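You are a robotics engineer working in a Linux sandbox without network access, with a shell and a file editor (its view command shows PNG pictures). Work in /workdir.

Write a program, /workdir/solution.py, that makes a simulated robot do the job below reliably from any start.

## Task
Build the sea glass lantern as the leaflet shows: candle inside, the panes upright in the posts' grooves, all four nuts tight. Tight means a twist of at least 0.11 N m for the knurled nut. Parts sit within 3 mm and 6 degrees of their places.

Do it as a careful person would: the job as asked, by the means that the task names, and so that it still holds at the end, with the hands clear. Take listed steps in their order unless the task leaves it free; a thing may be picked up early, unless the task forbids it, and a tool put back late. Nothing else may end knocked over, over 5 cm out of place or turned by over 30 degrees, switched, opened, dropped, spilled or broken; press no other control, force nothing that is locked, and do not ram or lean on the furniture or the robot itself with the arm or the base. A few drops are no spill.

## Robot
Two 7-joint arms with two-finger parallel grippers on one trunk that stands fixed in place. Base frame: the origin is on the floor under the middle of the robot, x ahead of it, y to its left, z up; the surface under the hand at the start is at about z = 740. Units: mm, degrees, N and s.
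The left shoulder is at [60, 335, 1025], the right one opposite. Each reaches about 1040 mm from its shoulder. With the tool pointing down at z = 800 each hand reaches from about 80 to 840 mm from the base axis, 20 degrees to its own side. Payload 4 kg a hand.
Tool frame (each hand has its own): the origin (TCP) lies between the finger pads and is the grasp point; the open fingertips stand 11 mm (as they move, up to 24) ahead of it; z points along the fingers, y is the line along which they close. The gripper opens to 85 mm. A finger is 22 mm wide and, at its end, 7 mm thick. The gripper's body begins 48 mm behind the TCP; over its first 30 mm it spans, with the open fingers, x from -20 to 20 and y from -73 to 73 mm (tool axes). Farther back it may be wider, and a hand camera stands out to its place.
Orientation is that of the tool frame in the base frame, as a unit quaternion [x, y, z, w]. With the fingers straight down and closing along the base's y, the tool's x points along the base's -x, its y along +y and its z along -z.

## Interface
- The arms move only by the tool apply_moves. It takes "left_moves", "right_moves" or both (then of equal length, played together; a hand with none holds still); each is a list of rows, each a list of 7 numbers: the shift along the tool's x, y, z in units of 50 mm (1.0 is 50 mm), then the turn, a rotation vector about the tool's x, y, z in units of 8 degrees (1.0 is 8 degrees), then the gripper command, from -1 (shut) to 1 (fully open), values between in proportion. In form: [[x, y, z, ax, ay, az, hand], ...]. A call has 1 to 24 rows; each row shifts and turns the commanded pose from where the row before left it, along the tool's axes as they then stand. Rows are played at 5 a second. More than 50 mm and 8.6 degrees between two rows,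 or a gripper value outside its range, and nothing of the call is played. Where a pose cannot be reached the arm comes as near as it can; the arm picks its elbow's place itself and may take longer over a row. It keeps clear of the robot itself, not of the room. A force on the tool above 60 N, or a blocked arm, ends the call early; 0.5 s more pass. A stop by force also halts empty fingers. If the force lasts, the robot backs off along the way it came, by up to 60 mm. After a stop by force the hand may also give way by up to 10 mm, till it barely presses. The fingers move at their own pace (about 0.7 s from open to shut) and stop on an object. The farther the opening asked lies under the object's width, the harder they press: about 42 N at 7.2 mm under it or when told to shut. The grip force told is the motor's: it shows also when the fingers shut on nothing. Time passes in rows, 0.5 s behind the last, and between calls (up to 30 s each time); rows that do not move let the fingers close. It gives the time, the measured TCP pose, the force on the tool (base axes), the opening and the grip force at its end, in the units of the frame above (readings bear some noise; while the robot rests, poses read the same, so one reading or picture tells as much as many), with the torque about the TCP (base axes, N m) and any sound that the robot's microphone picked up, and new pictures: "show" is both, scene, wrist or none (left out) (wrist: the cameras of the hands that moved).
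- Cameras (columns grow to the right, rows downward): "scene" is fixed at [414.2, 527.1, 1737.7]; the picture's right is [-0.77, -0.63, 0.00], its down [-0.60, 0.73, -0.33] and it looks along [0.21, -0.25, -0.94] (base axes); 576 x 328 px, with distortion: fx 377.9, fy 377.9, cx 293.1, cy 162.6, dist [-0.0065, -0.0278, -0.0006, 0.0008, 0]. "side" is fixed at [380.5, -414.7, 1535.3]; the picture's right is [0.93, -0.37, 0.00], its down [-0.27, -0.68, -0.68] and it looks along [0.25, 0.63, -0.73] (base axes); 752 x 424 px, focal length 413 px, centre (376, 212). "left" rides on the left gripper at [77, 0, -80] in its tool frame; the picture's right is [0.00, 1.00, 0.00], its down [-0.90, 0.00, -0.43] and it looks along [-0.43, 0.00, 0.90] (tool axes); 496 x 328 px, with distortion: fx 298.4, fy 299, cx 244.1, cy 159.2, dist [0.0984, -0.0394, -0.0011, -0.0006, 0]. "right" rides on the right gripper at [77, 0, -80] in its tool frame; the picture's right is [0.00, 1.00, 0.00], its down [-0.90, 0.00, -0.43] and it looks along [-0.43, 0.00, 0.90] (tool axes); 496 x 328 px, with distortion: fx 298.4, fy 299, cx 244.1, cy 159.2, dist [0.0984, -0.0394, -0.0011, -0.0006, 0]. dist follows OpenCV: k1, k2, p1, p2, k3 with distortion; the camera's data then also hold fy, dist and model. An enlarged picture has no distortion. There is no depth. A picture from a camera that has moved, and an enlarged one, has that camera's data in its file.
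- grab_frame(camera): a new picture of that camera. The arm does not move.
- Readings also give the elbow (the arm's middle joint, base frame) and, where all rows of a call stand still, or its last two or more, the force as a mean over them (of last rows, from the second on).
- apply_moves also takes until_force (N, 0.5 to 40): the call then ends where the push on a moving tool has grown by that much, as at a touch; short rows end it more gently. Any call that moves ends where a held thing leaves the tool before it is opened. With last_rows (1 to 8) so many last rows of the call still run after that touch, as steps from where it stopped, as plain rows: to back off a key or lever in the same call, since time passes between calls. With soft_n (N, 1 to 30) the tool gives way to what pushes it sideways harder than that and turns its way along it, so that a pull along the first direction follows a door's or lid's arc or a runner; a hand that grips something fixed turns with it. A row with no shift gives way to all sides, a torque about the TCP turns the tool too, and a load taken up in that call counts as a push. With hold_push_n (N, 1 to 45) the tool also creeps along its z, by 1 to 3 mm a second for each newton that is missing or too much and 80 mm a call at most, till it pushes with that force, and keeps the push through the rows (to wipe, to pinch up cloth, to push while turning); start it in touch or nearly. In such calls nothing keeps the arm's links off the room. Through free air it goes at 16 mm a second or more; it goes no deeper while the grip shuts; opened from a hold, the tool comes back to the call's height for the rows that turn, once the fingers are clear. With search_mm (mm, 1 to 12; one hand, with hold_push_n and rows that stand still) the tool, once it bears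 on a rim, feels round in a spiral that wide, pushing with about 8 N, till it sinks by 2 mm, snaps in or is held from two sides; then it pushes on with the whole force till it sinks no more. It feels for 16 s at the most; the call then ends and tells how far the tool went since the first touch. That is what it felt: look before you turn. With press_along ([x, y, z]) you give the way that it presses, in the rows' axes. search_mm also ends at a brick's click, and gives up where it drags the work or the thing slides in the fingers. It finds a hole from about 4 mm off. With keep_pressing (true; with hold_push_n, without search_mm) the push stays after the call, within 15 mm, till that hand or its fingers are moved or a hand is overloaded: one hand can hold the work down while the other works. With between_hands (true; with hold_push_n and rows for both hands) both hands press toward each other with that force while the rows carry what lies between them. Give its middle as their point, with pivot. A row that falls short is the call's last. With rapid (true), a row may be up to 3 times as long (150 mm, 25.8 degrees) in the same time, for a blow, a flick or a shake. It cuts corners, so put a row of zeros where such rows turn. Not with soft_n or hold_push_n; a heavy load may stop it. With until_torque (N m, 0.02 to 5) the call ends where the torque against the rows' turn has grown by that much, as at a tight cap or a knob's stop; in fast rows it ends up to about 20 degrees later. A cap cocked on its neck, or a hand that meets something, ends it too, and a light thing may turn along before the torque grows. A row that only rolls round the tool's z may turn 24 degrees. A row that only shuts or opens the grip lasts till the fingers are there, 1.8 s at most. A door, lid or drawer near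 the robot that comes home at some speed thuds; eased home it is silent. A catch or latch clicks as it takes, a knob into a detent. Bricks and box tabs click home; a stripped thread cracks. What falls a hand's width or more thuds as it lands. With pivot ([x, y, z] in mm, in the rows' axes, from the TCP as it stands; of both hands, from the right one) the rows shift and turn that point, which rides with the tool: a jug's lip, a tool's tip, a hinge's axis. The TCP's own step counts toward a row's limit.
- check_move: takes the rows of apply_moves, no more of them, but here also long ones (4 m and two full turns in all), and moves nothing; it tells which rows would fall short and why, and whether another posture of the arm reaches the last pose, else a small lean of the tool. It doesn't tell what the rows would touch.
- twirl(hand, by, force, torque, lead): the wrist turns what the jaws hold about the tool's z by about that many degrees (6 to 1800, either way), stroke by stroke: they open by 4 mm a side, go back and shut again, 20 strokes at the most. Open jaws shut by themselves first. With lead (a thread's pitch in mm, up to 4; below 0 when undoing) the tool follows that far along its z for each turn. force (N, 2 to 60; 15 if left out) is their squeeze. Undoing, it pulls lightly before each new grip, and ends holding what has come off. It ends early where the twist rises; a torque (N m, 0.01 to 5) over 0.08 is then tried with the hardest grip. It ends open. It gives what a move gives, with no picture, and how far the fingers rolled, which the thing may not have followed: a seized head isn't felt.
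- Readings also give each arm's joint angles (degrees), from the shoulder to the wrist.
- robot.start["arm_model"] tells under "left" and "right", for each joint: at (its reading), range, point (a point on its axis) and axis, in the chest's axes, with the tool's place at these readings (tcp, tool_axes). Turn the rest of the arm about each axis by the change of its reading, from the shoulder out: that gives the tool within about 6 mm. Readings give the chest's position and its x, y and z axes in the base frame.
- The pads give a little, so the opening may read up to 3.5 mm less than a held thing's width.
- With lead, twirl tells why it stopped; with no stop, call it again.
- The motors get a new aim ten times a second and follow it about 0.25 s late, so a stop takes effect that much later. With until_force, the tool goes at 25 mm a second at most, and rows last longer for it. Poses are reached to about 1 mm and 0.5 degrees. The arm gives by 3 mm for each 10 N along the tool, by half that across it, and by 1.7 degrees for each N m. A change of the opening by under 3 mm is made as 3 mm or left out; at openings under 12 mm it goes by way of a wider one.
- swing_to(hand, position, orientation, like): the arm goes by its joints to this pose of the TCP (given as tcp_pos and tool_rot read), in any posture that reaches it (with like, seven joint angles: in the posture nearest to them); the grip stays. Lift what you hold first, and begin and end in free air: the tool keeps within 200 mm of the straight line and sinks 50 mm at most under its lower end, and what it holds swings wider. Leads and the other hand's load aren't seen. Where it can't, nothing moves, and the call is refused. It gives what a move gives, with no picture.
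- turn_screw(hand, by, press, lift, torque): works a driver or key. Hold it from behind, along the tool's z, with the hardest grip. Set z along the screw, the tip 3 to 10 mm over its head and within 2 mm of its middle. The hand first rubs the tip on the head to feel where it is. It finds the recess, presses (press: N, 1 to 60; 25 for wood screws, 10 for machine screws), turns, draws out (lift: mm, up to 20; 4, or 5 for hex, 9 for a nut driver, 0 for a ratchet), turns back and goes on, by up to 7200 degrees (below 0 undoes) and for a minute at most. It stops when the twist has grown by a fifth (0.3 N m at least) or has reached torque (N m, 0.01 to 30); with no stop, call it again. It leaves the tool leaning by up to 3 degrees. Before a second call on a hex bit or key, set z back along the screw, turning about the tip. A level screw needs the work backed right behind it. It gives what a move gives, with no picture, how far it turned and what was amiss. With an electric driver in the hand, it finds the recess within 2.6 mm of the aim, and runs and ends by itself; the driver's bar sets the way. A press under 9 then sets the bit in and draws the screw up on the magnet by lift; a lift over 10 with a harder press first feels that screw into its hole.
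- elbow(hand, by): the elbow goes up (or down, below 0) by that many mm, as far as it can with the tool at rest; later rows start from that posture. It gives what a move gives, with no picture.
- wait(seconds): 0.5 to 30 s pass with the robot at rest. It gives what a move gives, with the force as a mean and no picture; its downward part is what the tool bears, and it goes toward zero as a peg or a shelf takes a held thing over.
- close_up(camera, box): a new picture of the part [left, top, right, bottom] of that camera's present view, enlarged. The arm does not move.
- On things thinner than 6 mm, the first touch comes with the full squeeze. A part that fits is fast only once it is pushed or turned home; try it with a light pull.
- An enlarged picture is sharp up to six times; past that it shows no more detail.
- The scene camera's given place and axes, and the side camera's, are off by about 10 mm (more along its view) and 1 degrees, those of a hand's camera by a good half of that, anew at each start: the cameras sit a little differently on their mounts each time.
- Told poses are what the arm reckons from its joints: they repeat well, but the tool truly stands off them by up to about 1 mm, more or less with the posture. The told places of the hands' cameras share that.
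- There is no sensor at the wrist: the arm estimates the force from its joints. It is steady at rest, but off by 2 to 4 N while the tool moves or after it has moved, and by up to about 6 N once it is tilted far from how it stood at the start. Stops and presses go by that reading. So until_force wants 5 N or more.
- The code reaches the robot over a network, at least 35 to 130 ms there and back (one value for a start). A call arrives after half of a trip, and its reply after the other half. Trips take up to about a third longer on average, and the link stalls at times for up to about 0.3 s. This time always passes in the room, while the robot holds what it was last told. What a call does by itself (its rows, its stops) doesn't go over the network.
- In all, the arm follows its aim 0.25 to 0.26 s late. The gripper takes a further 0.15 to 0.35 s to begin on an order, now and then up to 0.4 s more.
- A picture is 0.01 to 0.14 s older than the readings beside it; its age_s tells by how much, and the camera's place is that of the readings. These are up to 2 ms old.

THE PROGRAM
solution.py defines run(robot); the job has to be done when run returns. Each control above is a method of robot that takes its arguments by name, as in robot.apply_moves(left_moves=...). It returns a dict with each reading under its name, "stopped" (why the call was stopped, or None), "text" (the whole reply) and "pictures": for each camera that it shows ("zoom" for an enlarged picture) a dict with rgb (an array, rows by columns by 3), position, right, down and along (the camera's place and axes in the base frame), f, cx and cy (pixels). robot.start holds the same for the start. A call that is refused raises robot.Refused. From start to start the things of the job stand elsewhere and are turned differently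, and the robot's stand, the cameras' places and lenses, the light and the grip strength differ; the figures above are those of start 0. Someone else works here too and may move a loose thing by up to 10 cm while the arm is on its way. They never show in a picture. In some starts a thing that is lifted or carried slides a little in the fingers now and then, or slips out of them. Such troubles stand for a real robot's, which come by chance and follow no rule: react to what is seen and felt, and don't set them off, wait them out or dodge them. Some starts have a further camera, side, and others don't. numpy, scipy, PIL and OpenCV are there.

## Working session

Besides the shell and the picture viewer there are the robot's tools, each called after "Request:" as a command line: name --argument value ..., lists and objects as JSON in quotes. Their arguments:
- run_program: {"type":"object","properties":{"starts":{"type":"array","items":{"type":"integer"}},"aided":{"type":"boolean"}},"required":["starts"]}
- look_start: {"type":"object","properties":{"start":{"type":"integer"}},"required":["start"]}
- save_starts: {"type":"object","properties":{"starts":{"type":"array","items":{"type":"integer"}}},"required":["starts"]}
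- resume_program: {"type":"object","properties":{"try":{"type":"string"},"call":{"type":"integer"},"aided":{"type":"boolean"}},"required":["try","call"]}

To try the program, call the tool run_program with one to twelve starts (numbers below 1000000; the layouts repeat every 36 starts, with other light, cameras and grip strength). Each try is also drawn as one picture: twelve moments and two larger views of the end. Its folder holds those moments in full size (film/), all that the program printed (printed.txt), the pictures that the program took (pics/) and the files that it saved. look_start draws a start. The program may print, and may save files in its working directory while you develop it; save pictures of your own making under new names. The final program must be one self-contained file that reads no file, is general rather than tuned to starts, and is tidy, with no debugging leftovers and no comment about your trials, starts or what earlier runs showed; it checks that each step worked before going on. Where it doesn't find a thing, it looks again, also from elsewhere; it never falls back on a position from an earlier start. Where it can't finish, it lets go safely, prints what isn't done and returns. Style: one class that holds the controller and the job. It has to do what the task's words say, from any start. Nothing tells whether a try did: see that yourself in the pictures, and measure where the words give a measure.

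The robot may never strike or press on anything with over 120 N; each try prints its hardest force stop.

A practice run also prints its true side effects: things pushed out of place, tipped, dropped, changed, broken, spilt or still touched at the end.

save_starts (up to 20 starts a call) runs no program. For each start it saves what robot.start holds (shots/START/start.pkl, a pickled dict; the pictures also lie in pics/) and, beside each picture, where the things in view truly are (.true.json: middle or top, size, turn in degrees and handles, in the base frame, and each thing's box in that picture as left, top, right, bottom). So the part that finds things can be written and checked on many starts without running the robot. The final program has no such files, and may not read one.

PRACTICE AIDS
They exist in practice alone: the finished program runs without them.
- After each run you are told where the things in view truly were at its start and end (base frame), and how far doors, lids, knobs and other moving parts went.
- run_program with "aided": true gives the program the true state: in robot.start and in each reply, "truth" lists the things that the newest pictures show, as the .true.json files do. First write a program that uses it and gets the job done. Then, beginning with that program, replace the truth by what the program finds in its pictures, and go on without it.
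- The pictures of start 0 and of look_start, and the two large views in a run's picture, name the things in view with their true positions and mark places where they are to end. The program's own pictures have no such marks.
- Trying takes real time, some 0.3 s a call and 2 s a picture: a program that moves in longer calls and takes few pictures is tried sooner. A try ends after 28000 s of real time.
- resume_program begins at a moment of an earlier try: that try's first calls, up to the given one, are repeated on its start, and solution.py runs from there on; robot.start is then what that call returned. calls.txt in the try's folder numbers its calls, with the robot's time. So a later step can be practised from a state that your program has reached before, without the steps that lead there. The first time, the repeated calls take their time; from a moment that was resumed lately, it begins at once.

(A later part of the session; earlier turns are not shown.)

Request:
run_program --starts '[41,42,60,94,98,107,81,48]' --aided true

```text
start 41: the program ran to its end; ended at 499 s after 342 calls; force stops 0; side effects: none; picture: runs/017_start41/film.png
truly, at the start (base frame, mm): lantern base middle [664.0, 329.0, 822.0], turned 88.0 degrees; flameless candle middle [651.0, 181.0, 781.0], turned -177.0 degrees; grooved post middle [591.0, 459.0, 802.0], turned -90.0 degrees; grooved post middle [661.0, 459.0, 802.0], turned -90.0 degrees; grooved post middle [731.0, 459.0, 802.0], turned -90.0 degrees; grooved post middle [801.0, 459.0, 802.0], turned -90.0 degrees; blue glass pane middle [731.0, 594.0, 799.0], turned -90.0 degrees; green glass pane middle [661.0, 594.0, 799.0], turned -90.0 degrees; green glass pane middle [801.0, 594.0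, 799.0], turned -90.0 degrees; blue glass pane middle [591.0, 594.0, 799.0], turned -90.0 degrees; lantern roof middle [766.0, 39.0, 793.0], turned -90.0 degrees; knurled nut middle [481.0, 132.0, 746.0], turned 81.0 degrees; knurled nut middle [551.0, 11.0, 758.0], turned 63.0 degrees; knurled nut middle [470.0, 39.0, 746.0], turned 141.0 degrees; knurled nut middle [533.0, -95.0, 746.0], turned -174.0 degrees
truly, at the end (base frame, mm): lantern base middle [664.0, 330.0, 822.0], turned 89.0 degrees; flameless candle middle [664.0, 330.0, 805.0], turned 178.0 degrees; grooved post middle [716.0, 382.0, 822.0], turned -90.0 degrees; grooved post middle [714.0, 278.0, 822.0], turned -92.0 degrees; grooved post middle [610.0, 279.0, 822.0], turned -91.0 degrees; grooved post middle [612.0, 384.0, 822.0], turned -91.0 degrees; blue glass pane middle [611.0, 332.0, 823.0], turned 89.0 degrees; green glass pane middle [662.0, 278.0, 823.0], turned 179.0 degrees; green glass pane middle [663.0, 382.0, 823.0], turned 179.0 degrees; blue glass pane middle [716.0, 330.0, 823.0], turned -91.0 degrees; lantern roof middle [663.0, 331.0, 901.0], turned 89.0 degrees; knurled nut middle [716.0, 381.0, 891.0], turned 169.0 degrees; knurled nut middle [610.0, 280.0, 891.0], turned 135.0 degrees; knurled nut middle [714.0, 277.0, 891.0], turned 128.0 degrees; knurled nut middle [612.0, 384.0, 891.0], turned -72.0 degrees; lantern work board middle [696.0, 294.0, 757.0], turned -90.0 degrees
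nut at 132.2; nut at 132.6; nut at 132.4; nut at 132.4; clock 499.2 real 695 pics 127

start 42: the program ran to its end; ended at 215 s after 95 calls; force stops 0; side effects: none; picture: runs/017_start42/film.png
truly, at the start (base frame, mm): lantern base middle [645.0, 294.0, 822.0], turned -90.0 degrees; flameless candle middle [745.0, 340.0, 781.0], turned -75.0 degrees; grooved post middle [541.0, 459.0, 802.0], turned -90.0 degrees; grooved post middle [611.0, 459.0, 802.0], turned -90.0 degrees; grooved post middle [681.0, 459.0, 802.0], turned -90.0 degrees; grooved post middle [751.0, 459.0, 802.0], turned -90.0 degrees; blue glass pane middle [681.0, 594.0, 799.0], turned -90.0 degrees; green glass pane middle [611.0, 594.0, 799.0], turned -90.0 degrees; green glass pane middle [751.0, 594.0, 799.0], turned -90.0 degrees; blue glass pane middle [541.0, 594.0, 799.0], turned -90.0 degrees; lantern roof middle [716.0, 39.0, 793.0], turned -90.0 degrees; knurled nut middle [449.0, 102.0, 746.0], turned -68.0 degrees; knurled nut middle [507.0, 275.0, 758.0], turned -29.0 degrees; knurled nut middle [356.0, 26.0, 746.0], turned -158.0 degrees; knurled nut middle [446.0, -23.0, 746.0], turned 104.0 degrees
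truly, at the end (base frame, mm): lantern base middle [645.0, 294.0, 822.0], turned -90.0 degrees; flameless candle middle [745.0, 340.0, 781.0], turned -75.0 degrees; grooved post middle [541.0, 459.0, 802.0], turned -90.0 degrees; grooved post middle [611.0, 459.0, 802.0], turned -90.0 degrees; grooved post middle [681.0, 459.0, 802.0], turned -90.0 degrees; grooved post middle [751.0, 459.0, 802.0], turned -90.0 degrees; blue glass pane middle [681.0, 594.0, 799.0], turned -90.0 degrees; green glass pane middle [611.0, 594.0, 799.0], turned -90.0 degrees; green glass pane middle [751.0, 594.0, 799.0], turned -90.0 degrees; blue glass pane middle [541.0, 594.0, 799.0], turned -90.0 degrees; lantern roof middle [716.0, 39.0, 793.0], turned -90.0 degrees; knurled nut middle [449.0, 102.0, 746.0], turned -68.0 degrees; knurled nut middle [507.0, 275.0, 758.0], turned -29.0 degrees; knurled nut middle [356.0, 26.0, 746.0], turned -158.0 degrees; knurled nut middle [446.0, -23.0, 746.0], turned 104.0 degrees; lantern work board middle [646.0, 294.0, 757.0], turned -90.0 degrees
Trying again: something is in the fingers' way at the candle.
Trying again: something is in the fingers' way at the candle.
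Trying again: something is in the fingers' way at the candle.
Not done: something is in the fingers' way at the candle.
clock 215.2 real 312 pics 42

start 60: the program ran to its end; ended at 100 s after 59 calls; force stops 0; side effects: lantern post3 is still touched; picture: runs/017_start60/film.png
truly, at the start (base frame, mm): lantern base middle [608.0, 237.0, 822.0], turned 101.0 degrees; flameless candle middle [592.0, 17.0, 781.0], turned -69.0 degrees; grooved post middle [541.0, 409.0, 802.0], turned -90.0 degrees; grooved post middle [611.0, 409.0, 802.0], turned -90.0 degrees; grooved post middle [681.0, 409.0, 802.0], turned -90.0 degrees; grooved post middle [751.0, 409.0, 802.0], turned -90.0 degrees; blue glass pane middle [681.0, 544.0, 799.0], turned -90.0 degrees; green glass pane middle [611.0, 544.0, 799.0], turned -90.0 degrees; green glass pane middle [751.0, 544.0, 799.0], turned -90.0 degrees; blue glass pane middle [541.0, 544.0, 799.0], turned -90.0 degrees; lantern roof middle [716.0, -11.0, 793.0], turned -90.0 degrees; knurled nut middle [441.0, 60.0, 746.0], turned -150.0 degrees; knurled nut middle [479.0, 326.0, 758.0], turned -161.0 degrees; knurled nut middle [447.0, 260.0, 746.0], turned 123.0 degrees; knurled nut middle [532.0, 16.0, 758.0], turned -168.0 degrees; lantern work board middle [646.0, 244.0, 757.0], turned -90.0 degrees
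truly, at the end (base frame, mm): lantern base middle [608.0, 237.0, 822.0], turned 101.0 degrees; flameless candle middle [607.0, 236.0, 805.0], turned -46.0 degrees; grooved post middle [541.0, 409.0, 802.0], turned -90.0 degrees; grooved post middle [611.0, 409.0, 802.0], turned -90.0 degrees; grooved post middle [681.0, 409.0, 802.0], turned -90.0 degrees; grooved post middle [750.0, 410.0, 802.0], turned -90.0 degrees; blue glass pane middle [681.0, 544.0, 799.0], turned -90.0 degrees; green glass pane middle [611.0, 544.0, 799.0], turned -90.0 degrees; green glass pane middle [751.0, 544.0, 799.0], turned -90.0 degrees; blue glass pane middle [541.0, 544.0, 799.0], turned -90.0 degrees; lantern roof middle [716.0, -11.0, 793.0], turned -90.0 degrees; knurled nut middle [441.0, 60.0, 746.0], turned -150.0 degrees; knurled nut middle [479.0, 326.0, 758.0], turned -161.0 degrees; knurled nut middle [447.0, 260.0, 746.0], turned 123.0 degrees; knurled nut middle [532.0, 16.0, 758.0], turned -168.0 degrees; lantern work board middle [646.0, 244.0, 757.0], turned -90.0 degrees
Trying again: the post doesn't show in the fingers.
Not done: the post doesn't show in the fingers.
clock 100.3 real 172 pics 28

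start 94: the program ran to its end; ended at 1264 s after 718 calls; force stops 0; side effects: none; picture: runs/017_start94/film.png
truly, at the start (base frame, mm): lantern base middle [592.0, 249.0, 822.0], turned -170.0 degrees; flameless candle middle [645.0, 118.0, 781.0], turned 102.0 degrees; grooved post middle [541.0, 409.0, 802.0], turned -90.0 degrees; grooved post middle [611.0, 409.0, 802.0], turned -90.0 degrees; grooved post middle [681.0, 409.0, 802.0], turned -90.0 degrees; grooved post middle [751.0, 409.0, 802.0], turned -90.0 degrees; blue glass pane middle [681.0, 544.0, 799.0], turned -90.0 degrees; green glass pane middle [611.0, 544.0, 799.0], turned -90.0 degrees; green glass pane middle [751.0, 544.0, 799.0], turned -90.0 degrees; blue glass pane middle [541.0, 544.0, 799.0], turned -90.0 degrees; lantern roof middle [716.0, -11.0, 793.0], turned -90.0 degrees; knurled nut middle [447.0, 220.0, 746.0], turned -10.0 degrees; knurled nut middle [591.0, -155.0, 746.0], turned 15.0 degrees; knurled nut middle [496.0, -147.0, 746.0], turned 6.0 degrees; knurled nut middle [400.0, 78.0, 746.0], turned 38.0 degrees
truly, at the end (base frame, mm): lantern base middle [592.0, 249.0, 822.0], turned -170.0 degrees; flameless candle middle [593.0, 248.0, 805.0], turned 53.0 degrees; grooved post middle [531.0, 291.0, 822.0], turned -74.0 degrees; grooved post middle [635.0, 309.0, 822.0], turned -79.0 degrees; grooved post middle [653.0, 206.0, 822.0], turned -80.0 degrees; grooved post middle [550.0, 188.0, 822.0], turned -79.0 degrees; blue glass pane middle [584.0, 301.0, 823.0], turned -171.0 degrees; green glass pane middle [644.0, 259.0, 823.0], turned 100.0 degrees; green glass pane middle [541.0, 239.0, 823.0], turned 100.0 degrees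; blue glass pane middle [602.0, 198.0, 823.0], turned -170.0 degrees; lantern roof middle [592.0, 249.0, 903.0], turned 10.0 degrees; knurled nut middle [447.0, 220.0, 746.0], turned -10.0 degrees; knurled nut middle [558.0, -19.0, 763.0], turned 89.0 degrees; knurled nut middle [550.0, 188.0, 891.0], turned 93.0 degrees; knurled nut middle [400.0, 78.0, 746.0], turned 38.0 degrees; lantern work board middle [646.0, 244.0, 757.0], turned -90.0 degrees
Trying again: the pane has left the fingers.
Trying again: the nut doesn't come to lie so that it can be mounted.
nut at 133.3; Trying again: the nut doesn't come to lie so that it can be mounted.
Trying again: the nut doesn't come to lie so that it can be mounted.
Trying again: the nut doesn't come to lie so that it can be mounted.
Not done: the nut doesn't come to lie so that it can be mounted.
clock 1263.9 real 1376 pics 211

start 98: the program ran to its end; ended at 525 s after 332 calls; force stops 0; side effects: none; picture: runs/017_start98/film.png
truly, at the start (base frame, mm): lantern base middle [653.0, 169.0, 822.0], turned 102.0 degrees; flameless candle middle [641.0, 24.0, 781.0], turned 109.0 degrees; grooved post middle [591.0, 359.0, 802.0], turned -90.0 degrees; grooved post middle [661.0, 359.0, 802.0], turned -90.0 degrees; grooved post middle [731.0, 359.0, 802.0], turned -90.0 degrees; grooved post middle [801.0, 359.0, 802.0], turned -90.0 degrees; blue glass pane middle [731.0, 494.0, 799.0], turned -90.0 degrees; green glass pane middle [661.0, 494.0, 799.0], turned -90.0 degrees; green glass pane middle [801.0, 494.0, 799.0], turned -90.0 degrees; blue glass pane middle [591.0, 494.0, 799.0], turned -90.0 degrees; lantern roof middle [766.0, -61.0, 793.0], turned -90.0 degrees; knurled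 nut middle [446.0, 166.0, 746.0], turned -172.0 degrees; knurled nut middle [541.0, 325.0, 758.0], turned 98.0 degrees; knurled nut middle [536.0, -185.0, 749.0], turned 9.0 degrees; knurled nut middle [565.0, -79.0, 758.0], turned 39.0 degrees
truly, at the end (base frame, mm): lantern base middle [652.0, 169.0, 822.0], turned 103.0 degrees; flameless candle middle [652.0, 168.0, 805.0], turned 62.0 degrees; grooved post middle [691.0, 231.0, 822.0], turned -77.0 degrees; grooved post middle [714.0, 129.0, 822.0], turned -79.0 degrees; grooved post middle [612.0, 107.0, 822.0], turned -77.0 degrees; grooved post middle [589.0, 208.0, 822.0], turned -76.0 degrees; blue glass pane middle [601.0, 157.0, 823.0], turned 103.0 degrees; green glass pane middle [663.0, 119.0, 823.0], turned -168.0 degrees; green glass pane middle [640.0, 220.0, 823.0], turned -168.0 degrees; blue glass pane middle [703.0, 179.0, 823.0], turned 102.0 degrees; lantern roof middle [652.0, 169.0, 901.0], turned -77.0 degrees; knurled nut middle [713.0, 129.0, 891.0], turned 148.0 degrees; knurled nut middle [612.0, 107.0, 891.0], turned 37.0 degrees; knurled nut middle [691.0, 231.0, 891.0], turned 66.0 degrees; knurled nut middle [589.0, 208.0, 891.0], turned 18.0 degrees; lantern work board middle [696.0, 194.0, 757.0], turned -90.0 degrees
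nut at 132.3; nut at 132.0; nut at 133.0; nut at 133.1; clock 525.1 real 744 pics 123

start 107: the program ran to its end; ended at 491 s after 302 calls; force stops 0; side effects: none; picture: runs/017_start107/film.png
truly, at the start (base frame, mm): lantern base middle [647.0, 243.0, 822.0], turned -90.0 degrees; flameless candle middle [786.0, 265.0, 781.0], turned 139.0 degrees; grooved post middle [591.0, 359.0, 802.0], turned -90.0 degrees; grooved post middle [661.0, 359.0, 802.0], turned -90.0 degrees; grooved post middle [731.0, 359.0, 802.0], turned -90.0 degrees; grooved post middle [801.0, 359.0, 802.0], turned -90.0 degrees; blue glass pane middle [731.0, 494.0, 799.0], turned -90.0 degrees; green glass pane middle [661.0, 494.0, 799.0], turned -90.0 degrees; green glass pane middle [801.0, 494.0, 799.0], turned -90.0 degrees; blue glass pane middle [591.0, 494.0, 799.0], turned -90.0 degrees; lantern roof middle [766.0, -61.0, 793.0], turned -90.0 degrees; knurled nut middle [646.0, -241.0, 746.0], turned -1.0 degrees; knurled nut middle [513.0, 19.0, 751.0], turned -86.0 degrees; knurled nut middle [560.0, -25.0, 758.0], turned -178.0 degrees; knurled nut middle [571.0, -121.0, 758.0], turned 45.0 degrees
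truly, at the end (base frame, mm): lantern base middle [647.0, 243.0, 822.0], turned -91.0 degrees; flameless candle middle [648.0, 243.0, 805.0], turned 124.0 degrees; grooved post middle [595.0, 191.0, 822.0], turned 179.0 degrees; grooved post middle [596.0, 295.0, 822.0], turned -92.0 degrees; grooved post middle [701.0, 294.0, 822.0], turned 178.0 degrees; grooved post middle [699.0, 189.0, 822.0], turned -90.0 degrees; blue glass pane middle [595.0, 244.0, 823.0], turned 89.0 degrees; green glass pane middle [649.0, 295.0, 823.0], turned 179.0 degrees; green glass pane middle [647.0, 190.0, 823.0], turned 179.0 degrees; blue glass pane middle [700.0, 241.0, 823.0], turned 90.0 degrees; lantern roof middle [649.0, 243.0, 901.0], turned -91.0 degrees; knurled nut middle [646.0, -241.0, 746.0], turned -1.0 degrees; knurled nut middle [513.0, 19.0, 751.0], turned -86.0 degrees; knurled nut middle [560.0, -25.0, 758.0], turned -178.0 degrees; knurled nut middle [571.0, -121.0, 758.0], turned 45.0 degrees; lantern work board middle [696.0, 194.0, 757.0], turned -90.0 degrees
Trying again: the roof has left the fingers.
Trying again: the arm fell short of its aim.
Not done: the arm fell short of its aim.
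clock 491.3 real 694 pics 110

start 81: the program ran to its end; ended at 543 s after 309 calls; force stops 0; side effects: none; picture: runs/017_start81/film.png
truly, at the start (base frame, mm): lantern base middle [749.0, 256.0, 822.0], turned 171.0 degrees; flameless candle middle [800.0, 119.0, 781.0], turned 55.0 degrees; grooved post middle [591.0, 359.0, 802.0], turned -90.0 degrees; grooved post middle [661.0, 359.0, 802.0], turned -90.0 degrees; grooved post middle [731.0, 359.0, 802.0], turned -90.0 degrees; grooved post middle [801.0, 359.0, 802.0], turned -90.0 degrees; blue glass pane middle [731.0, 494.0, 799.0], turned -90.0 degrees; green glass pane middle [661.0, 494.0, 799.0], turned -90.0 degrees; green glass pane middle [801.0, 494.0, 799.0], turned -90.0 degrees; blue glass pane middle [591.0, 494.0, 799.0], turned -90.0 degrees; lantern roof middle [766.0, -61.0, 793.0], turned -90.0 degrees; knurled nut middle [561.0, 184.0, 758.0], turned -105.0 degrees; knurled nut middle [551.0, -139.0, 758.0], turned 156.0 degrees; knurled nut middle [486.0, 257.0, 746.0], turned 18.0 degrees; knurled nut middle [491.0, 156.0, 746.0], turned 123.0 degrees
truly, at the end (base frame, mm): lantern base middle [654.0, 239.0, 822.0], turned 171.0 degrees; flameless candle middle [655.0, 238.0, 805.0], turned 62.0 degrees; grooved post middle [610.0, 299.0, 822.0], turned -95.0 degrees; grooved post middle [714.0, 282.0, 822.0], turned -102.0 degrees; grooved post middle [697.0, 179.0, 822.0], turned -99.0 degrees; grooved post middle [594.0, 195.0, 822.0], turned -99.0 degrees; blue glass pane middle [662.0, 291.0, 823.0], turned 171.0 degrees; green glass pane middle [661.0, 494.0, 799.0], turned -90.0 degrees; green glass pane middle [602.0, 245.0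, 823.0], turned 81.0 degrees; blue glass pane middle [591.0, 494.0, 799.0], turned -90.0 degrees; lantern roof middle [766.0, -61.0, 793.0], turned -90.0 degrees; knurled nut middle [561.0, 120.0, 758.0], turned -115.0 degrees; knurled nut middle [551.0, -139.0, 758.0], turned 156.0 degrees; knurled nut middle [486.0, 257.0, 746.0], turned 18.0 degrees; knurled nut middle [491.0, 156.0, 746.0], turned 123.0 degrees; lantern work board middle [696.0, 194.0, 757.0], turned -90.0 degrees
Trying again: the fingers missed the nut.
Trying again: the pane has left the fingers.
Trying again: the arm fell short of its aim.
Trying again: the arm fell short of its aim.
Not done: the arm fell short of its aim.
clock 543.2 real 743 pics 110

start 48: the program ran to its end; ended at 579 s after 384 calls; force stops 0; side effects: none; picture: runs/017_start48/film.png
truly, at the start (base frame, mm): lantern base middle [721.0, 181.0, 822.0], turned 153.0 degrees; flameless candle middle [795.0, 320.0, 781.0], turned -63.0 degrees; grooved post middle [591.0, 359.0, 802.0], turned -90.0 degrees; grooved post middle [661.0, 359.0, 802.0], turned -90.0 degrees; grooved post middle [731.0, 359.0, 802.0], turned -90.0 degrees; grooved post middle [801.0, 359.0, 802.0], turned -90.0 degrees; blue glass pane middle [731.0, 494.0, 799.0], turned -90.0 degrees; green glass pane middle [661.0, 494.0, 799.0], turned -90.0 degrees; green glass pane middle [801.0, 494.0, 799.0], turned -90.0 degrees; blue glass pane middle [591.0, 494.0, 799.0], turned -90.0 degrees; lantern roof middle [766.0, -61.0, 793.0], turned -90.0 degrees; knurled nut middle [538.0, -82.0, 758.0], turned -28.0 degrees; knurled nut middle [436.0, -3.0, 746.0], turned -18.0 degrees; knurled nut middle [460.0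, 124.0, 746.0], turned 103.0 degrees; knurled nut middle [576.0, 175.0, 758.0], turned 14.0 degrees
truly, at the end (base frame, mm): lantern base middle [655.0, 206.0, 822.0], turned 153.0 degrees; flameless candle middle [655.0, 205.0, 805.0], turned -163.0 degrees; grooved post middle [632.0, 275.0, 822.0], turned -116.0 degrees; grooved post middle [725.0, 228.0, 822.0], turned -116.0 degrees; grooved post middle [677.0, 135.0, 822.0], turned -118.0 degrees; grooved post middle [584.0, 183.0, 822.0], turned -118.0 degrees; blue glass pane middle [679.0, 251.0, 823.0], turned 153.0 degrees; green glass pane middle [701.0, 180.0, 823.0], turned -117.0 degrees; green glass pane middle [609.0, 229.0, 823.0], turned -118.0 degrees; blue glass pane middle [632.0, 159.0, 823.0], turned 152.0 degrees; lantern roof middle [654.0, 205.0, 901.0], turned -28.0 degrees; knurled nut middle [584.0, 183.0, 891.0], turned -37.0 degrees; knurled nut middle [677.0, 135.0, 891.0], turned -35.0 degrees; knurled nut middle [632.0, 275.0, 891.0], turned 77.0 degrees; knurled nut middle [724.0, 228.0, 891.0], turned -35.0 degrees; lantern work board middle [696.0, 194.0, 757.0], turned -90.0 degrees
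nut at 133.0; nut at 132.9; nut at 132.8; nut at 132.6; clock 579.1 real 828 pics 139
```

```bash
cd /workdir; cat dev/lg.sh; echo ---42; grep -n "" runs/017_start42/log.txt | sed -n '/mount_part candle/,/recover/p' | head -30 | cut -c1-230; echo ---60; grep -n "" runs/017_start60/log.txt | sed -n '/mount_part post/,$p' | head -40 | cut -c1-230
```

```text
#!/bin/bash
# lg.sh RUN from to
sed -n "$2,$3p" /workdir/runs/$1/log.txt | sed 's/; the commanded.*//; s/ T \[[^]]*\]//; s/np.float64//; s/stopped in row/row/; s/ (left hand)//; s/  */ /g; s/\[-\?[0-9]*\(, -\?[0-9]*\)\{6\}\]//; s/until_force/uf/' | cut -c1-${4:-170}
---42
36:  57.6 > mount_part candle rt128
37:  57.6  > examine candle rt128
38:  60.0   .28 apply 6  [741.9 339.3 940.2] F [-1.8, 1.0, 0.3] T [-0.15, -0.23, 0.02] w 85.2 0.0 [12, 49, 31, 55, -27, 69, 14] 
39:  60.0   = sight candle v [17] 0.96 [744.87 339.86 752.  ] y-1.1 t0.0 TRUE [745.0, 340.0] 752.0 -75.0 0
40:  60.0  = plan ('2.6', 'pick', '[741.79 339.92 796.49] y-1.1 t165.0', 'place', '[642.27 293.92 820.64] y0.2 t165.0', 'lean', np.float64(0.0))
41:  60.0  > take candle rt131
42:  62.8   .30 apply 6  [742.2 340.2 857.9] F [-0.4, -0.4, -0.4] T [0.16, -0.06, 0.0] w 52.4 0.2 [13, 52, 29, 68, -30, 52, 21] 
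43:  62.8   = sight candle v [18] 0.94 [744.62 339.76 752.  ] y-0.4 t0.0 TRUE [745.0, 340.0] 752.0 -75.0 0
44:  63.8   .32 apply 2  [741.5 339.4 832.4] F [-1.5, 0.5, 0.1] T [-0.19, -0.17, -0.06] w 52.4 0.0 [13, 53, 29, 69, -31, 49, 21] 
45:  66.1   .33 apply 8 {'until_force': 8} [741.7 339.1 801.3] F [-1.5, -0.3, 6.7] T [0.1, 0.06, 0.02] w 52.4 0.1 [12, 56, 27, 71, -32, 46, 22] 
46:  66.1   !! take something is in the fingers' way at the candle
47:  66.1  !! mount_part something is in the fingers' way at the candle
48:  66.1 > recover  rt136
74:  85.9 > mount_part candle rt181
75:  85.9  > examine candle rt181
76: 111.2   .49 apply 11  [742.4 338.5 942.3] F [-0.3, -0.1, -0.7] T [0.05, -0.08, 0.06] w 85.2 0.1 [13, 50, 34, 55, -29, 70, 15] 
77: 111.2   = sight candle v [25] 0.95 [744.75 339.57 752.  ] y-1.4 t0.0 TRUE [745.0, 340.0] 752.0 -75.0 0
78: 111.2  = plan ('2.1', 'pick', '[741.67 339.65 796.49] y-1.4 t165.0', 'place', '[643.24 293.3  820.49] y0.0 t165.0', 'lean', np.float64(0.0))
79: 111.2  > take candle rt193
80: 113.2   .51 apply 5  [741.8 339.7 856.5] F [-2.5, 0.3, -0.6] T [-0.01, -0.32, 0.1] w 52.4 0.0 [14, 52, 32, 68, -33, 53, 23] 
81: 113.2   = sight candle v [26] 0.94 [744.8  339.83 752.  ] y-0.9 t0.0 TRUE [745.0, 340.0] 752.0 -75.0 0
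82: 114.3   .53 apply 2  [741.5 339.3 832.5] F [-1.1, 0.1, -0.5] T [-0.06, -0.17, -0.02] w 52.4 0.1 [14, 54, 31, 70, -34, 50, 24] 
83: 116.5   .54 apply 8 {'until_force': 8} [742.5 339.7 801.5] F [-3.1, -0.7, 6.1] T [0.16, -0.14, 0.02] w 52.4 0.0 [13, 56, 30, 70, -35, 46, 24] 
84: 116.5   !! take something is in the fingers' way at the candle
85: 116.5  !! mount_part something is in the fingers' way at the candle
86: 116.5 > recover  rt197
112: 136.4 > mount_part candle rt237
113: 136.4  > examine candle rt237
114: 161.1   .70 apply 11  [741.5 339.9 939.7] F [-1.8, 0.0, 0.1] T [0.0, -0.2, -0.1] w 85.2 0.1 [10, 49, 27, 55, -23, 68, 12] 
115: 161.1   = sight candle v [33] 0.96 [745.   339.64 752.  ] y-0.6 t0.0 TRUE [745.0, 340.0] 752.0 -75.0 0
---60
60:  82.8 > mount_part post rt153
61:  82.8  > examine post rt153
62:  85.8   .47 apply 11  [753.2 411.8 956.6] F [-0.2, 1.3, 0.1] T [-0.29, -0.06, -0.23] w 52.5 0.0 [4, 51, 30, 48, -26, 74, 12] 
63:  85.8   = sight post v [24] 0.78 [750.18 409.67 752.  ] y89.9 t0.0 TRUE [751.0, 409.0] 752.0 -90.0 0
64:  85.8  = plan ('1.3', 'pick', '[746.75 409.67 851.79] y-0.1 t165.0', 'place', '[542.51 277.38 872.32] y11.1 t165.0', 'lean', np.float64(0.0))
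65:  85.8  > take post rt156
66:  87.5   .49 apply 4  [747.4 409.4 911.9] F [0.5, 1.0, -0.6] T [-0.04, 0.09, -0.27] w 34.4 0.1 [4, 49, 27, 61, -27, 60, 22] 
67:  87.5   = sight post v [25] 0.79 [750.32 410.04 752.  ] y90.0 t0.0 TRUE [751.0, 409.0] 752.0 -90.0 0
68:  88.5   .51 apply 2  [746.8 409.6 887.3] F [-0.7, 0.2, -0.2] T [-0.08, -0.1, -0.06] w 34.4 0.1 [4, 51, 26, 62, -27, 58, 23] 
69:  90.7   .52 apply 8 {'until_force': 8} [746.9 410.3 851.4] F [-0.8, 0.9, 0.7] T [-0.04, 0.05, -0.08] w 34.4 0.0 [4, 53, 26, 65, -29, 53, 25] 
70:  92.1   .53 apply 1  [747.  411.1 851.7] F [-0.4, 0.2, -0.3] T [0.05, 0.11, -0.06] w 22.1 33.8 [4, 53, 26, 65, -30, 53, 25] 
71:  93.9   .54 apply 6  [747.6 410.9 887.9] F [-0.6, 0.7, -0.7] T [-0.16, 0.1, -0.15] w 20.8 33.5 [4, 51, 27, 62, -28, 58, 23] 
72:  93.9  > insert post rt163
73:  97.0   .56 apply 12  [ 535.7  311.6 1014.4] F [-0.2, 2.4, -0.3] T [-0.4, -0.05, -0.12] w 20.8 33.7 [33, 16, 37, 98, -9, 54, -5] 
74:  97.0    !! gauge the post doesn't show in the fingers
75:  97.0   = gauge post v [27] 0.26 [541.28 311.98 911.38] y101.0 t2.1 TRUE [538.0, 311.0] 891.0 -79.0 1
76:  97.0   = slid post [0. 0. 0.] [-0. -0. -0.] foot [0. 0. 0.]
77:  97.0   !! insert the post doesn't show in the fingers
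78:  97.0  !! mount_part the post doesn't show in the fingers
79:  97.0 > recover post rt167
80:  97.0  > set_down post rt167
81: 100.3   .58 apply 12  [747.7 410.3 875.1] F [-0.8, 1.2, 2.6] T [-0.2, -0.21, -0.15] w 20.8 34.0 [4, 51, 27, 64, -29, 56, 24] 
82: 100.3    !! gauge the post doesn't show in the fingers
83: 100.3   = gauge post v [28] 0.30 [752.55 409.99 768.45] y90.1 t1.4 TRUE [750.0, 410.0] 752.0 -90.0 0
84: 100.3   = slid post [0. 0. 0.] [-0. -0. -0.] foot [0. 0. 0.]
85: 100.3   !! set_down the post doesn't show in the fingers
86: 100.3  !! recover the post doesn't show in the fingers
```

```bash
cd /workdir && for s in 94 107 81; do echo --- $s; grep -n '!!' runs/017_start$s/log.txt | cut -c1-100; done
```

```text
--- 94
229: 276.8   !! take the pane has left the fingers
230: 276.8  !! mount_part the pane has left the fingers
465: 561.4  !! mount_part the nut doesn't come to lie so that it can be mounted
655: 767.2  !! mount_part the nut doesn't come to lie so that it can be mounted
805: 933.7  !! mount_part the nut doesn't come to lie so that it can be mounted
955:1100.8  !! mount_part the nut doesn't come to lie so that it can be mounted
1105:1263.9  !! mount_part the nut doesn't come to lie so that it can be mounted
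--- 107
312: 396.7   !! insert the roof has left the fingers
313: 396.7  !! mount_part the roof has left the fingers
363: 472.2   !! examine the arm fell short of its aim
364: 472.2  !! mount_part the arm fell short of its aim
374: 491.3   !! survey the arm fell short of its aim
380: 491.3  !! recover the arm fell short of its aim
--- 81
47:  70.7    !! take the fingers missed the nut
48:  70.7   !! shift_over the fingers missed the nut
49:  70.7  !! draw_base_near the fingers missed the nut
259: 331.1   !! take the pane has left the fingers
260: 331.1  !! mount_part the pane has left the fingers
330: 431.4   !! insert the arm fell short of its aim
331: 431.4  !! mount_part the arm fell short of its aim
384: 513.2   !! insert the arm fell short of its aim
385: 513.2  !! mount_part the arm fell short of its aim
405: 543.2   !! survey the arm fell short of its aim
414: 543.2  !! recover the arm fell short of its aim
```

```bash
cd /workdir && python3 dev/fv.py 017_start60 3 500 25 27 28
```

```text
(no output)
```

View /workdir/tmp/a.png

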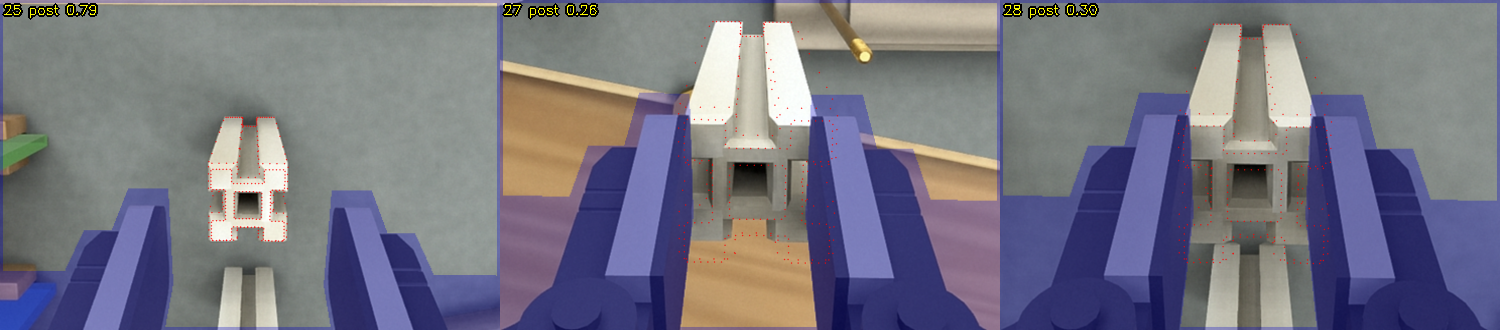

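```bash
cd /workdir && dev/lg.sh 017_start94 218 231 200; echo; dev/lg.sh 017_start107 296 314 200; echo; dev/lg.sh 017_start107 356 380 200;  echo; dev/lg.sh 017_start81 36 49 200; echo; dev/lg.sh 017_start81 248 260 200; sed -n '322,330p' runs/017_start81/log.txt | cut -c1-330
```

```text
 264.4 > examine pane rt381
 267.2 .174 apply 10 [610.4 538.9 940.8] F [0.5, -1.2, -0.2] w 22.1 0.0  
 267.2 = sight pane v [66] 0.78 [611.05 545.24 751.9 ] y90.2 t0.1 TRUE [611.0, 544.0] 752.0 -90.0 0
 267.2 = plan ('0.7', 'pick', '[610.85 542.9 846.11] y90.2 t170.0', 'place', '[643.32 259.97 870.65] y-79.5 t170.0', 'lean', (0.0))
 267.2 > take pane rt385
 270.5 .176 apply 12 [610. 542.6 905.8] F [2.0, -0.7, 0.5] w 22.1 0.0  
 270.5 = sight pane v [67] 0.95 [611.27 544.91 751.87] y90.1 t0.2 TRUE [611.0, 544.0] 752.0 -90.0 0
 271.6 .178 apply 2 [611.4 542.6 883.1] F [0.7, -1.1, 0.8] w 22.1 0.1  
 273.7 .179 apply 8 {'uf': 8} [610.6 543.1 845.2] F [1.1, 0.1, -0.2] w 22.1 0.0  
 274.9 .180 apply 1 [610.6 543.1 844.9] F [0.4, 0.1, -0.2] w 4.8 32.5  
 276.8 .181 apply 6 [610.4 542.6 881.3] F [0.4, 0.3, -1.4] w 0.0 27.5  row 6: the held thing left the tool
 276.8 !! take the pane has left the fingers
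 276.8 !! mount_part the pane has left the fingers
 276.8 > recover rt394

 378.2 .242 apply 1 [700.5 242.7 876.8] F [1.2, 1.4, -1.1] w 21.9 0.1  
 379.5 .243 apply 4 [700. 242.8 911.5] F [0.9, 1.5, -0.2] w 21.9 0.0  
 379.5 > mount_part roof rt562
 379.5 > examine roof rt562
 382.5 .244 apply 12 [698.7 -22.9 949.3] F [0.0, -0.5, -0.7] w 21.9 0.1  
 382.5 = sight roof v [91] 0.80 [765.69 -61.92 763.93] y89.8 t0.0 TRUE [766.0, -61.0] 764.0 -90.0 0
 382.5 = plan ('5.1', 'pick', '[762.55 -58.42 826.58] y-93.9 t159.6', 'place', '[645.36 245.47 934.54] y-94.4 t159.6', 'lean', (0.0))
 382.5 > take roof rt566
 387.0 .246 apply 12 [762.8 -57.8 887.1] F [-0.3, 0.3, -1.2] w 33.9 0.1  
 387.0 = sight roof v [92] 0.77 [765.98 -61.52 763.72] y89.9 t0.0 TRUE [766.0, -61.0] 764.0 -90.0 0
 388.8 .248 apply 2 [762.8 -58.3 862.7] F [0.3, 0.4, -0.8] w 33.9 0.1  
 391.1 .249 apply 8 {'uf': 8} [762.8 -57.5 826.3] F [0.5, 1.1, -0.6] w 33.9 0.1  
 393.2 .250 apply 1 [762.8 -57.5 826.5] F [0.1, 1.1, -0.1] w 12.0 42.1  
 395.0 .251 apply 6 [762.9 -57.8 861.4] F [-0.1, 0.5, -1.7] w 12.0 41.1  
 395.0 > insert roof rt579
 396.7 .253 apply 15 [750.1 -43.3 977.5] F [0.4, 0.0, 0.3] w 0.0 33.7  row 5: the held thing left the tool
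 396.7 !! insert the roof has left the fingers
 396.7 !! mount_part the roof has left the fingers
 396.7 > recover rt582

 462.6 .288 apply 1 {'uf': 12} [645.8 246. 942.9] F [0.6, 0.3, 0.2] w 12.0 42.2  
 464.8 .289 apply 8 {'uf': 8} [645.7 245.8 935. ] F [-1.6, 0.2, 5.3] w 12.0 41.8  
 466.6 .290 apply 1 [645.7 245.8 935. ] F [0.6, -0.1, -0.7] w 34.5 0.1  
 467.9 .291 apply 4 [645.8 245.8 966.6] F [0.9, 0.8, -0.8] w 34.5 0.1  
 467.9 > mount_part nut rt674
 467.9 > examine nut rt674
 472.2 .292 apply 19 [ 543. -213.6 972.7] F [-0.3, 0.0, 0.3] w 34.5 0.0  left hand out of reach, approached as far as the arm can: row 18 (row 18: the arm would meet the other arm; short by 13.0 mm an
 472.2 !! examine the arm fell short of its aim
 472.2 !! mount_part the arm fell short of its aim
 472.2 > recover rt678
 473.2 .293 apply 2 [ 542.8 -213.5 975.4] F [-0.2, 0.1, -0.6] w 34.5 0.1  
 473.2 > survey rt679
 474.6 .294 apply 1 [ 542.9 -213.5 975.3] F [-0.1, 0.1, -0.5] w 85.2 0.1  
 481.3 .295 apply 22 [ 432.8 502.2 1032.4] F [0.3, 0.2, -1.7] w 85.2 0.1  
 483.9 .297 elbow 0 [ 432.8 502. 1032.2] F [0.4, -1.0, -0.8] w 85.2 0.0  left hand out of reach, approached as far as the arm can: row 1
 486.6 .298 apply 8 [ 655.3 501. 1034.8] F [0.0, 1.1, -1.4] w 85.2 0.0  
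 489.1 .300 apply 9 [ 653.1 221.7 1033. ] F [1.3, 2.9, -0.8] w 85.2 0.1  
 491.3 .302 apply 10 [ 637.4 52. 1034.4] F [0.2, -0.7, -1.0] w 85.2 0.0  left hand out of reach, approached as far as the arm can: row 6 (row 6: joint 1 at its end (1 is at the shoulder); short by 24.
 491.3 !! survey the arm fell short of its aim
 491.3 = base [648.2 242.85 752.2 ] y-90.5 t0.0
 491.3 = loose nut None [560.74 -25.97 752. ] y18.7 t0.0
 491.3 = loose nut None [ 571.41 -121.91 752. ] y0.1 t0.0
 491.3 = loose nut None [ 646.42 -241.47 740. ] y13.1 t0.0
 491.3 = loose nut None [519.73 18.79 751.55] y-86.0 t90.0
 491.3 !! recover the arm fell short of its aim

 59.4 > examine nut rt124
 63.1 .28 apply 6 [593.8 177.1 940.2] F [-1.6, 0.3, -0.4] w 85.2 0.1  
 63.1 = sight nut v [17] 0.92 [560.69 183.86 752. ] y29.2 t0.0 TRUE [561.0, 184.0] 752.0 -105.0 0
 63.1 > shift_over nut rt128
 63.1 = plan ('0.3', 'pick', '[560.69 183.86 778.24] y-30.8 t180.0', 'place', '[600. 100. 778.24] y-60.0 t180.0', 'lean', (0.0))
 63.1 > take nut rt129
 66.0 .30 apply 6 [560.7 185.1 838.1] F [-0.3, -1.3, 0.1] w 36.4 0.0  
 66.0 = sight nut v [18] 0.93 [560.54 184.41 752. ] y29.7 t0.0 TRUE [561.0, 184.0] 752.0 -105.0 0
 67.1 .32 apply 2 [560.8 184.3 814.3] F [-1.7, -1.8, 0.9] w 36.4 0.0  
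 69.3 .33 apply 8 {'uf': 8} [560.6 184.3 777.8] F [-1.2, -0.2, 2.5] w 36.4 0.0  
 70.7 .34 apply 1 [560.6 184.2 777.9] F [-1.2, -0.2, 2.6] w 0.0 34.1  
 70.7 !! take the fingers missed the nut
 70.7 !! shift_over the fingers missed the nut
 70.7 !! draw_base_near the fingers missed the nut

 316.7 > examine pane rt440
 321.1 .189 apply 18 [730.9 498.8 957.3] F [-2.2, -0.5, -0.2] w 22.0 0.0  
 321.1 = sight pane v [71] 0.85 [727.92 494.3 752.04] y90.1 t1.8 TRUE [731.0, 494.0] 752.0 -90.0 0
 321.1 = plan ('1.5', 'pick', '[730.9 491.93 846.21] y89.7 t169.8', 'place', '[659.03 289.64 870.81] y-9.1 t170.0', 'lean', (0.0))
 321.1 > take pane rt445
 324.8 .191 apply 13 [730.2 490.8 905.5] F [-1.7, -3.2, 2.1] w 22.0 0.1  
 324.8 = sight pane v [72] 0.93 [730.37 493.92 751.99] y89.9 t0.2 TRUE [731.0, 494.0] 752.0 -90.0 0
 326.0 .193 apply 2 [732.9 492.5 882.8] F [-2.2, -2.8, 0.6] w 22.0 0.0  
 328.3 .194 apply 8 {'uf': 8} [730. 491.1 845.5] F [-0.7, -2.7, 0.9] w 22.0 0.1  
 329.5 .195 apply 1 [730. 491.8 845.8] F [-1.7, -2.4, 0.6] w 4.8 40.5  
 331.1 .196 apply 6 [730.9 492. 882.6] F [-1.0, -0.3, 0.3] w 0.0 34.5  row 6: the held thing left the tool
 331.1 !! take the pane has left the fingers
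 331.1 !! mount_part the pane has left the fingers
 428.0   .244 apply 13  [ 665.9  205.2 1008.3] F [-1.2, -0.2, -0.1] T [-0.13, -0.11, 0.02] w 4.8 40.5 [175, -60, 104, 44, 68, 107, -117] 
 428.0   = gauge pane v [89] 0.88 [665.87 206.59 915.12] y80.7 t0.2 TRUE [666.0, 207.0] 914.0 -99.0 0
 428.0   = slid pane [ 0.11 -0.03 -0.62] [-0.06  0.02 -0.17] foot [ 0.14  0.09 -0.62]
 428.0   = sight_lantern ? v [90] 0.55 [653.73 238.49 752.13] y171.0 t0.0 TRUE [654.0, 239.0] 752.0 171.0 0
 428.0   = sight_lantern ? v [91, 92] 0.60 [653.46 238.62 752.38] y170.7 t0.0 TRUE [654.0, 239.0] 752.0 171.0 0
 428.0   = moved [-0.23 -0.23  0.3 ] -0.18 True
 430.1   .249 elbow 0  [ 665.8  205.5 1009.3] F [-0.9, -0.3, 0.3] T [-0.1, -0.17, 0.12] w 4.8 40.3 [175, -60, 104, 44, 68, 107, -118] left hand out of reach, approached as far as the arm can: row 1
 431.4   .250 apply 4  [ 675.   212.4 1008.6] F [-2.7, -0.5, 0.2] T [-0.07, -0.44, 0.0] w 4.8 40.1 [175, -65, 89, 41, 83, 114, -117] left hand out of reach, approached as far as the arm can: row 1 (row 1: joint 1 at its end (1 is at the shoulder); short by 10.0 mm and 1.0 degrees)
 431.4   !! insert the arm fell short of its aim
```

```bash
cd /workdir && cat > dev/js.sh <<'E'
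#!/bin/bash
# js.sh RUN from to : tool position and joints
sed -n "$2,$3p" /workdir/runs/$1/log.txt | grep -v '=' | sed 's/ F \[[^]]*\] T \[[^]]*\] w [0-9.]* [0-9.]*//; s/  */ /g' | cut -c1-${4:-120}
E
chmod +x dev/js.sh; dev/js.sh 017_start81 259 322 | grep -v uf | head -50; echo; dev/js.sh 017_start107 360 374
```

```text
 331.1 !! take the pane has left the fingers
 331.1 !! mount_part the pane has left the fingers
 331.1 > recover rt456
 332.3 .197 apply 1 [730.8 492.1 882.2] [3, 65, 48, 38, -33, 84, -67] 
 333.8 .198 apply 4 [731. 492.9 917.4] [2, 63, 48, 33, -32, 89, -68] 
 334.8 .199 apply 2 [731.2 492. 941.3] [1, 63, 48, 28, -32, 93, -69] 
 334.8 > survey rt459
 336.4 .200 apply 1 [731.2 492. 941.4] [0, 63, 48, 28, -32, 93, -69] 
 339.8 .201 apply 14 [ 431.7 501.6 1043.9] [-1, -1, 35, 113, -20, 48, 47] 
 342.1 .203 apply 8 [ 652.9 501.9 1043.8] [-1, 28, 32, 79, -31, 57, 40] 
 344.9 .205 apply 9 [ 651.2 221.9 1045. ] [38, 26, 38, 83, -17, 51, 2] 
 347.6 .207 apply 10 [ 622.7 -67.5 1044.8] [59, 43, 40, 55, -14, 67, -30] 
 349.8 .209 apply 7 [ 412. -67.8 1044.7] [94, 26, 50, 87, -1, 58, -49] 
 352.5 .211 apply 10 [ 431.8 222.1 1044.3] [93, -12, 59, 118, 31, 50, -49] 
 352.5 > mount_part pane rt499
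 352.5 > examine pane rt499
 379.1 .213 apply 13 [735.3 496. 957.9] [147, -56, 127, 49, 45, 78, -18] 
 379.1 > take pane rt516
 382.9 .215 apply 13 [734.9 490. 906.6] [161, -63, 146, 33, 40, 88, -89] 
 384.1 .217 apply 2 [735.6 490.2 882.8] [160, -64, 145, 37, 41, 84, -91] 
 386.3 .218 apply 8 {'until_force': 8} [734.6 490.5 845.4] [159, -66, 146, 40, 42, 80, -93] 
 387.7 .219 apply 1 [732.6 490.4 846.1] [160, -66, 146, 40, 42, 81, -93] 
 389.5 .220 apply 6 [733.7 490.2 882.2] [160, -64, 144, 37, 42, 85, -92] 
 389.5 > insert pane rt527
 394.1 .222 apply 19 [ 670.9 359.8 1009.1] [148, -46, 119, 65, 42, 78, -11] 
 397.0 .227 elbow 0 [ 670.9 358.9 1008.5] [159, -38, 150, 64, 19, 72, 2] left hand out of reach, approached as far as th
 398.6 .228 apply 5 [659.4 290.7 977.8] [159, -40, 138, 72, 29, 67, -12] 
 399.6 .229 apply 2 [660.7 290.7 970.3] [159, -41, 138, 72, 29, 66, -12] 
 402.4 .230 apply 11 {'until_force': 6} [660.8 290.7 953.2] [159, -42, 138, 74, 30, 64, -13] 
 406.2 .231 apply 16 {'until_force': 12} [659.4 291.1 876.4] [160, -46, 141, 81, 34, 54, -16] 
 408.2 .232 apply 7 {'until_force': 8} [659.8 291. 870. ] [160, -47, 141, 81, 34, 53, -17] 
 409.9 .233 apply 1 [659.7 291. 870. ] [160, -47, 141, 81, 34, 53, -17] 
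 411.3 .234 apply 4 [659.3 291.4 902.4] [159, -45, 139, 79, 33, 57, -16] 
 411.3 > mount_part pane rt569
 411.3 > examine pane rt569
 413.9 .235 apply 9 [661.3 497.7 956.7] [143, -42, 143, 70, 28, 64, -15] 
 413.9 > take pane rt572
 417.6 .237 apply 13 [660.9 491.2 906.4] [152, -52, 143, 61, 40, 77, -97] 
 418.7 .239 apply 2 [661.1 492.1 881.9] [151, -53, 143, 64, 41, 73, -99] 
 420.9 .240 apply 8 {'until_force': 8} [661.1 492.3 845.9] [151, -56, 144, 66, 43, 69, -101] 
 422.4 .241 apply 1 [661. 492.4 845.5] [151, -56, 144, 66, 43, 69, -101] 
 424.1 .242 apply 6 [661.4 492.2 882.2] [151, -54, 142, 63, 42, 74, -100] 
 424.1 > insert pane rt585
 428.0 .244 apply 13 [ 665.9 205.2 1008.3] [175, -60, 104, 44, 68, 107, -117] 

 467.9 > mount_part nut rt674
 467.9 > examine nut rt674
 472.2 .292 apply 19 [ 543. -213.6 972.7] [80, 72, 71, 30, -17, 84, -74] left hand out of reach, approached as far as th
 472.2 !! examine the arm fell short of its aim
 472.2 !! mount_part the arm fell short of its aim
 472.2 > recover rt678
 473.2 .293 apply 2 [ 542.8 -213.5 975.4] [80, 72, 71, 30, -17, 84, -73] 
 473.2 > survey rt679
 474.6 .294 apply 1 [ 542.9 -213.5 975.3] [80, 72, 71, 30, -17, 84, -73] 
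 481.3 .295 apply 22 [ 432.8 502.2 1032.4] [70, -31, 77, 115, 33, 50, -5] 
 483.9 .297 elbow 0 [ 432.8 502. 1032.2] [57, -6, 89, 115, -11, 44, 39] left hand out of reach, approached as far as the
 486.6 .298 apply 8 [ 655.3 501. 1034.8] [128, -34, 130, 80, 25, 52, 2] 
 489.1 .300 apply 9 [ 653.1 221.7 1033. ] [162, -29, 135, 85, 36, 53, -36] 
 491.3 .302 apply 10 [ 637.4 52. 1034.4] [175, -53, 97, 74, 76, 85, -68] left hand out of reach, approached as far as th
 491.3 !! survey the arm fell short of its aim
```

```bash
cd /workdir && sed -n '345,466p' runs/017_start94/log.txt | grep -E '= (sight |plan|gauge|slid)|shift_over' | sed 's/np.float64//; s/  */ /g' | cut -c1-170 | head -40
```

```text
 436.5 = sight nut v [96] 0.84 [ 591.32 -155.05 752. ] y0.3 t180.0 TRUE [591.0, -155.0] 740.0 15.0 180
 451.7 = gauge nut v [97] 0.76 [551.76 -23.49 781.14] y121.4 t90.6 TRUE [557.0, -20.0] 766.0 121.0 91
 451.7 = slid nut [ 1.05 -0.14 0.19] [0.03 0.23 0.13] foot [ 1.08 -0.15 0.2 ]
 460.8 = sight nut v [98] 0.54 [556.12 -23.43 763.55] y89.1 t82.8 TRUE [560.0, -22.0] 748.0 119.0 90
 460.8 = plan None
 460.8 > shift_over nut rt640
 460.8 = plan None
 460.8 = plan None
 460.8 = plan None
 460.8 = plan None
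 460.8 = plan None
 460.8 = plan ('2.9', 'pick', '[558.83 -16.83 782.43] y24.3 t163.3', 'place', '[560. -20. 781.89] y0.0 t180.0', 'lean', (0.0))
 467.2 = sight nut v [99] 0.77 [555.2 -24.05 763.57] y118.7 t90.0 TRUE [560.0, -22.0] 748.0 119.0 90
 477.8 = gauge nut v [100] 0.90 [552.57 -20.09 782.69] y90.5 t90.1 TRUE [558.0, -20.0] 766.0 90.0 90
 477.8 = slid nut [-0.16 0.06 0.42] [-0.02 0.08 -0.01] foot [-0.15 0.06 0.43]
 488.2 = sight nut v [101] 0.82 [552.95 -17.47 763.52] y79.3 t87.4 TRUE [558.0, -17.0] 748.0 90.0 90
 488.2 = plan None
 488.2 > shift_over nut rt673
 488.2 = plan None
 488.2 = plan None
 488.2 = plan None
 488.2 = plan None
 488.2 = plan None
 488.2 = plan ('2.7', 'pick', '[559.69 -12.7 781.94] y-0.9 t164.7', 'place', '[560. -20. 781.89] y0.0 t180.0', 'lean', (0.0))
 493.9 = sight nut v [102] 0.83 [552.81 -16.66 763.52] y89.8 t90.0 TRUE [558.0, -17.0] 748.0 90.0 90
 503.6 = gauge nut v [103] 0.89 [552.35 -19.84 783.1 ] y90.0 t89.9 TRUE [558.0, -20.0] 766.0 90.0 90
 503.6 = slid nut [-0.37 0.01 0.29] [-0.01 0.1 0.01] foot [-0.36 0. 0.3 ]
 514.1 = sight nut v [104] 0.82 [553.43 -18.2 763.54] y79.2 t87.3 TRUE [558.0, -18.0] 748.0 90.0 90
 514.1 = plan None
 514.1 > shift_over nut rt703
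 514.1 = plan None
 514.1 = plan None
 514.1 = plan None
 514.1 = plan None
 514.1 = plan None
 514.1 = plan ('2.7', 'pick', '[560.13 -13.46 781.97] y-0.8 t164.8', 'place', '[560. -20. 781.89] y0.0 t180.0', 'lean', (0.0))
 519.7 = sight nut v [105] 0.82 [553.47 -17.65 763.53] y89.9 t90.0 TRUE [558.0, -18.0] 748.0 90.0 90
 529.7 = gauge nut v [106] 0.90 [551.92 -20.83 783.35] y90.5 t90.3 TRUE [557.0, -21.0] 766.0 90.0 90
 529.7 = slid nut [-0.32 -0.08 0.3 ] [-0. 0.1 -0.01] foot [-0.31 -0.08 0.32]
 540.1 = sight nut v [107] 0.82 [553.13 -17.89 763.54] y79.0 t87.3 TRUE [558.0, -18.0] 748.0 90.0 90
```

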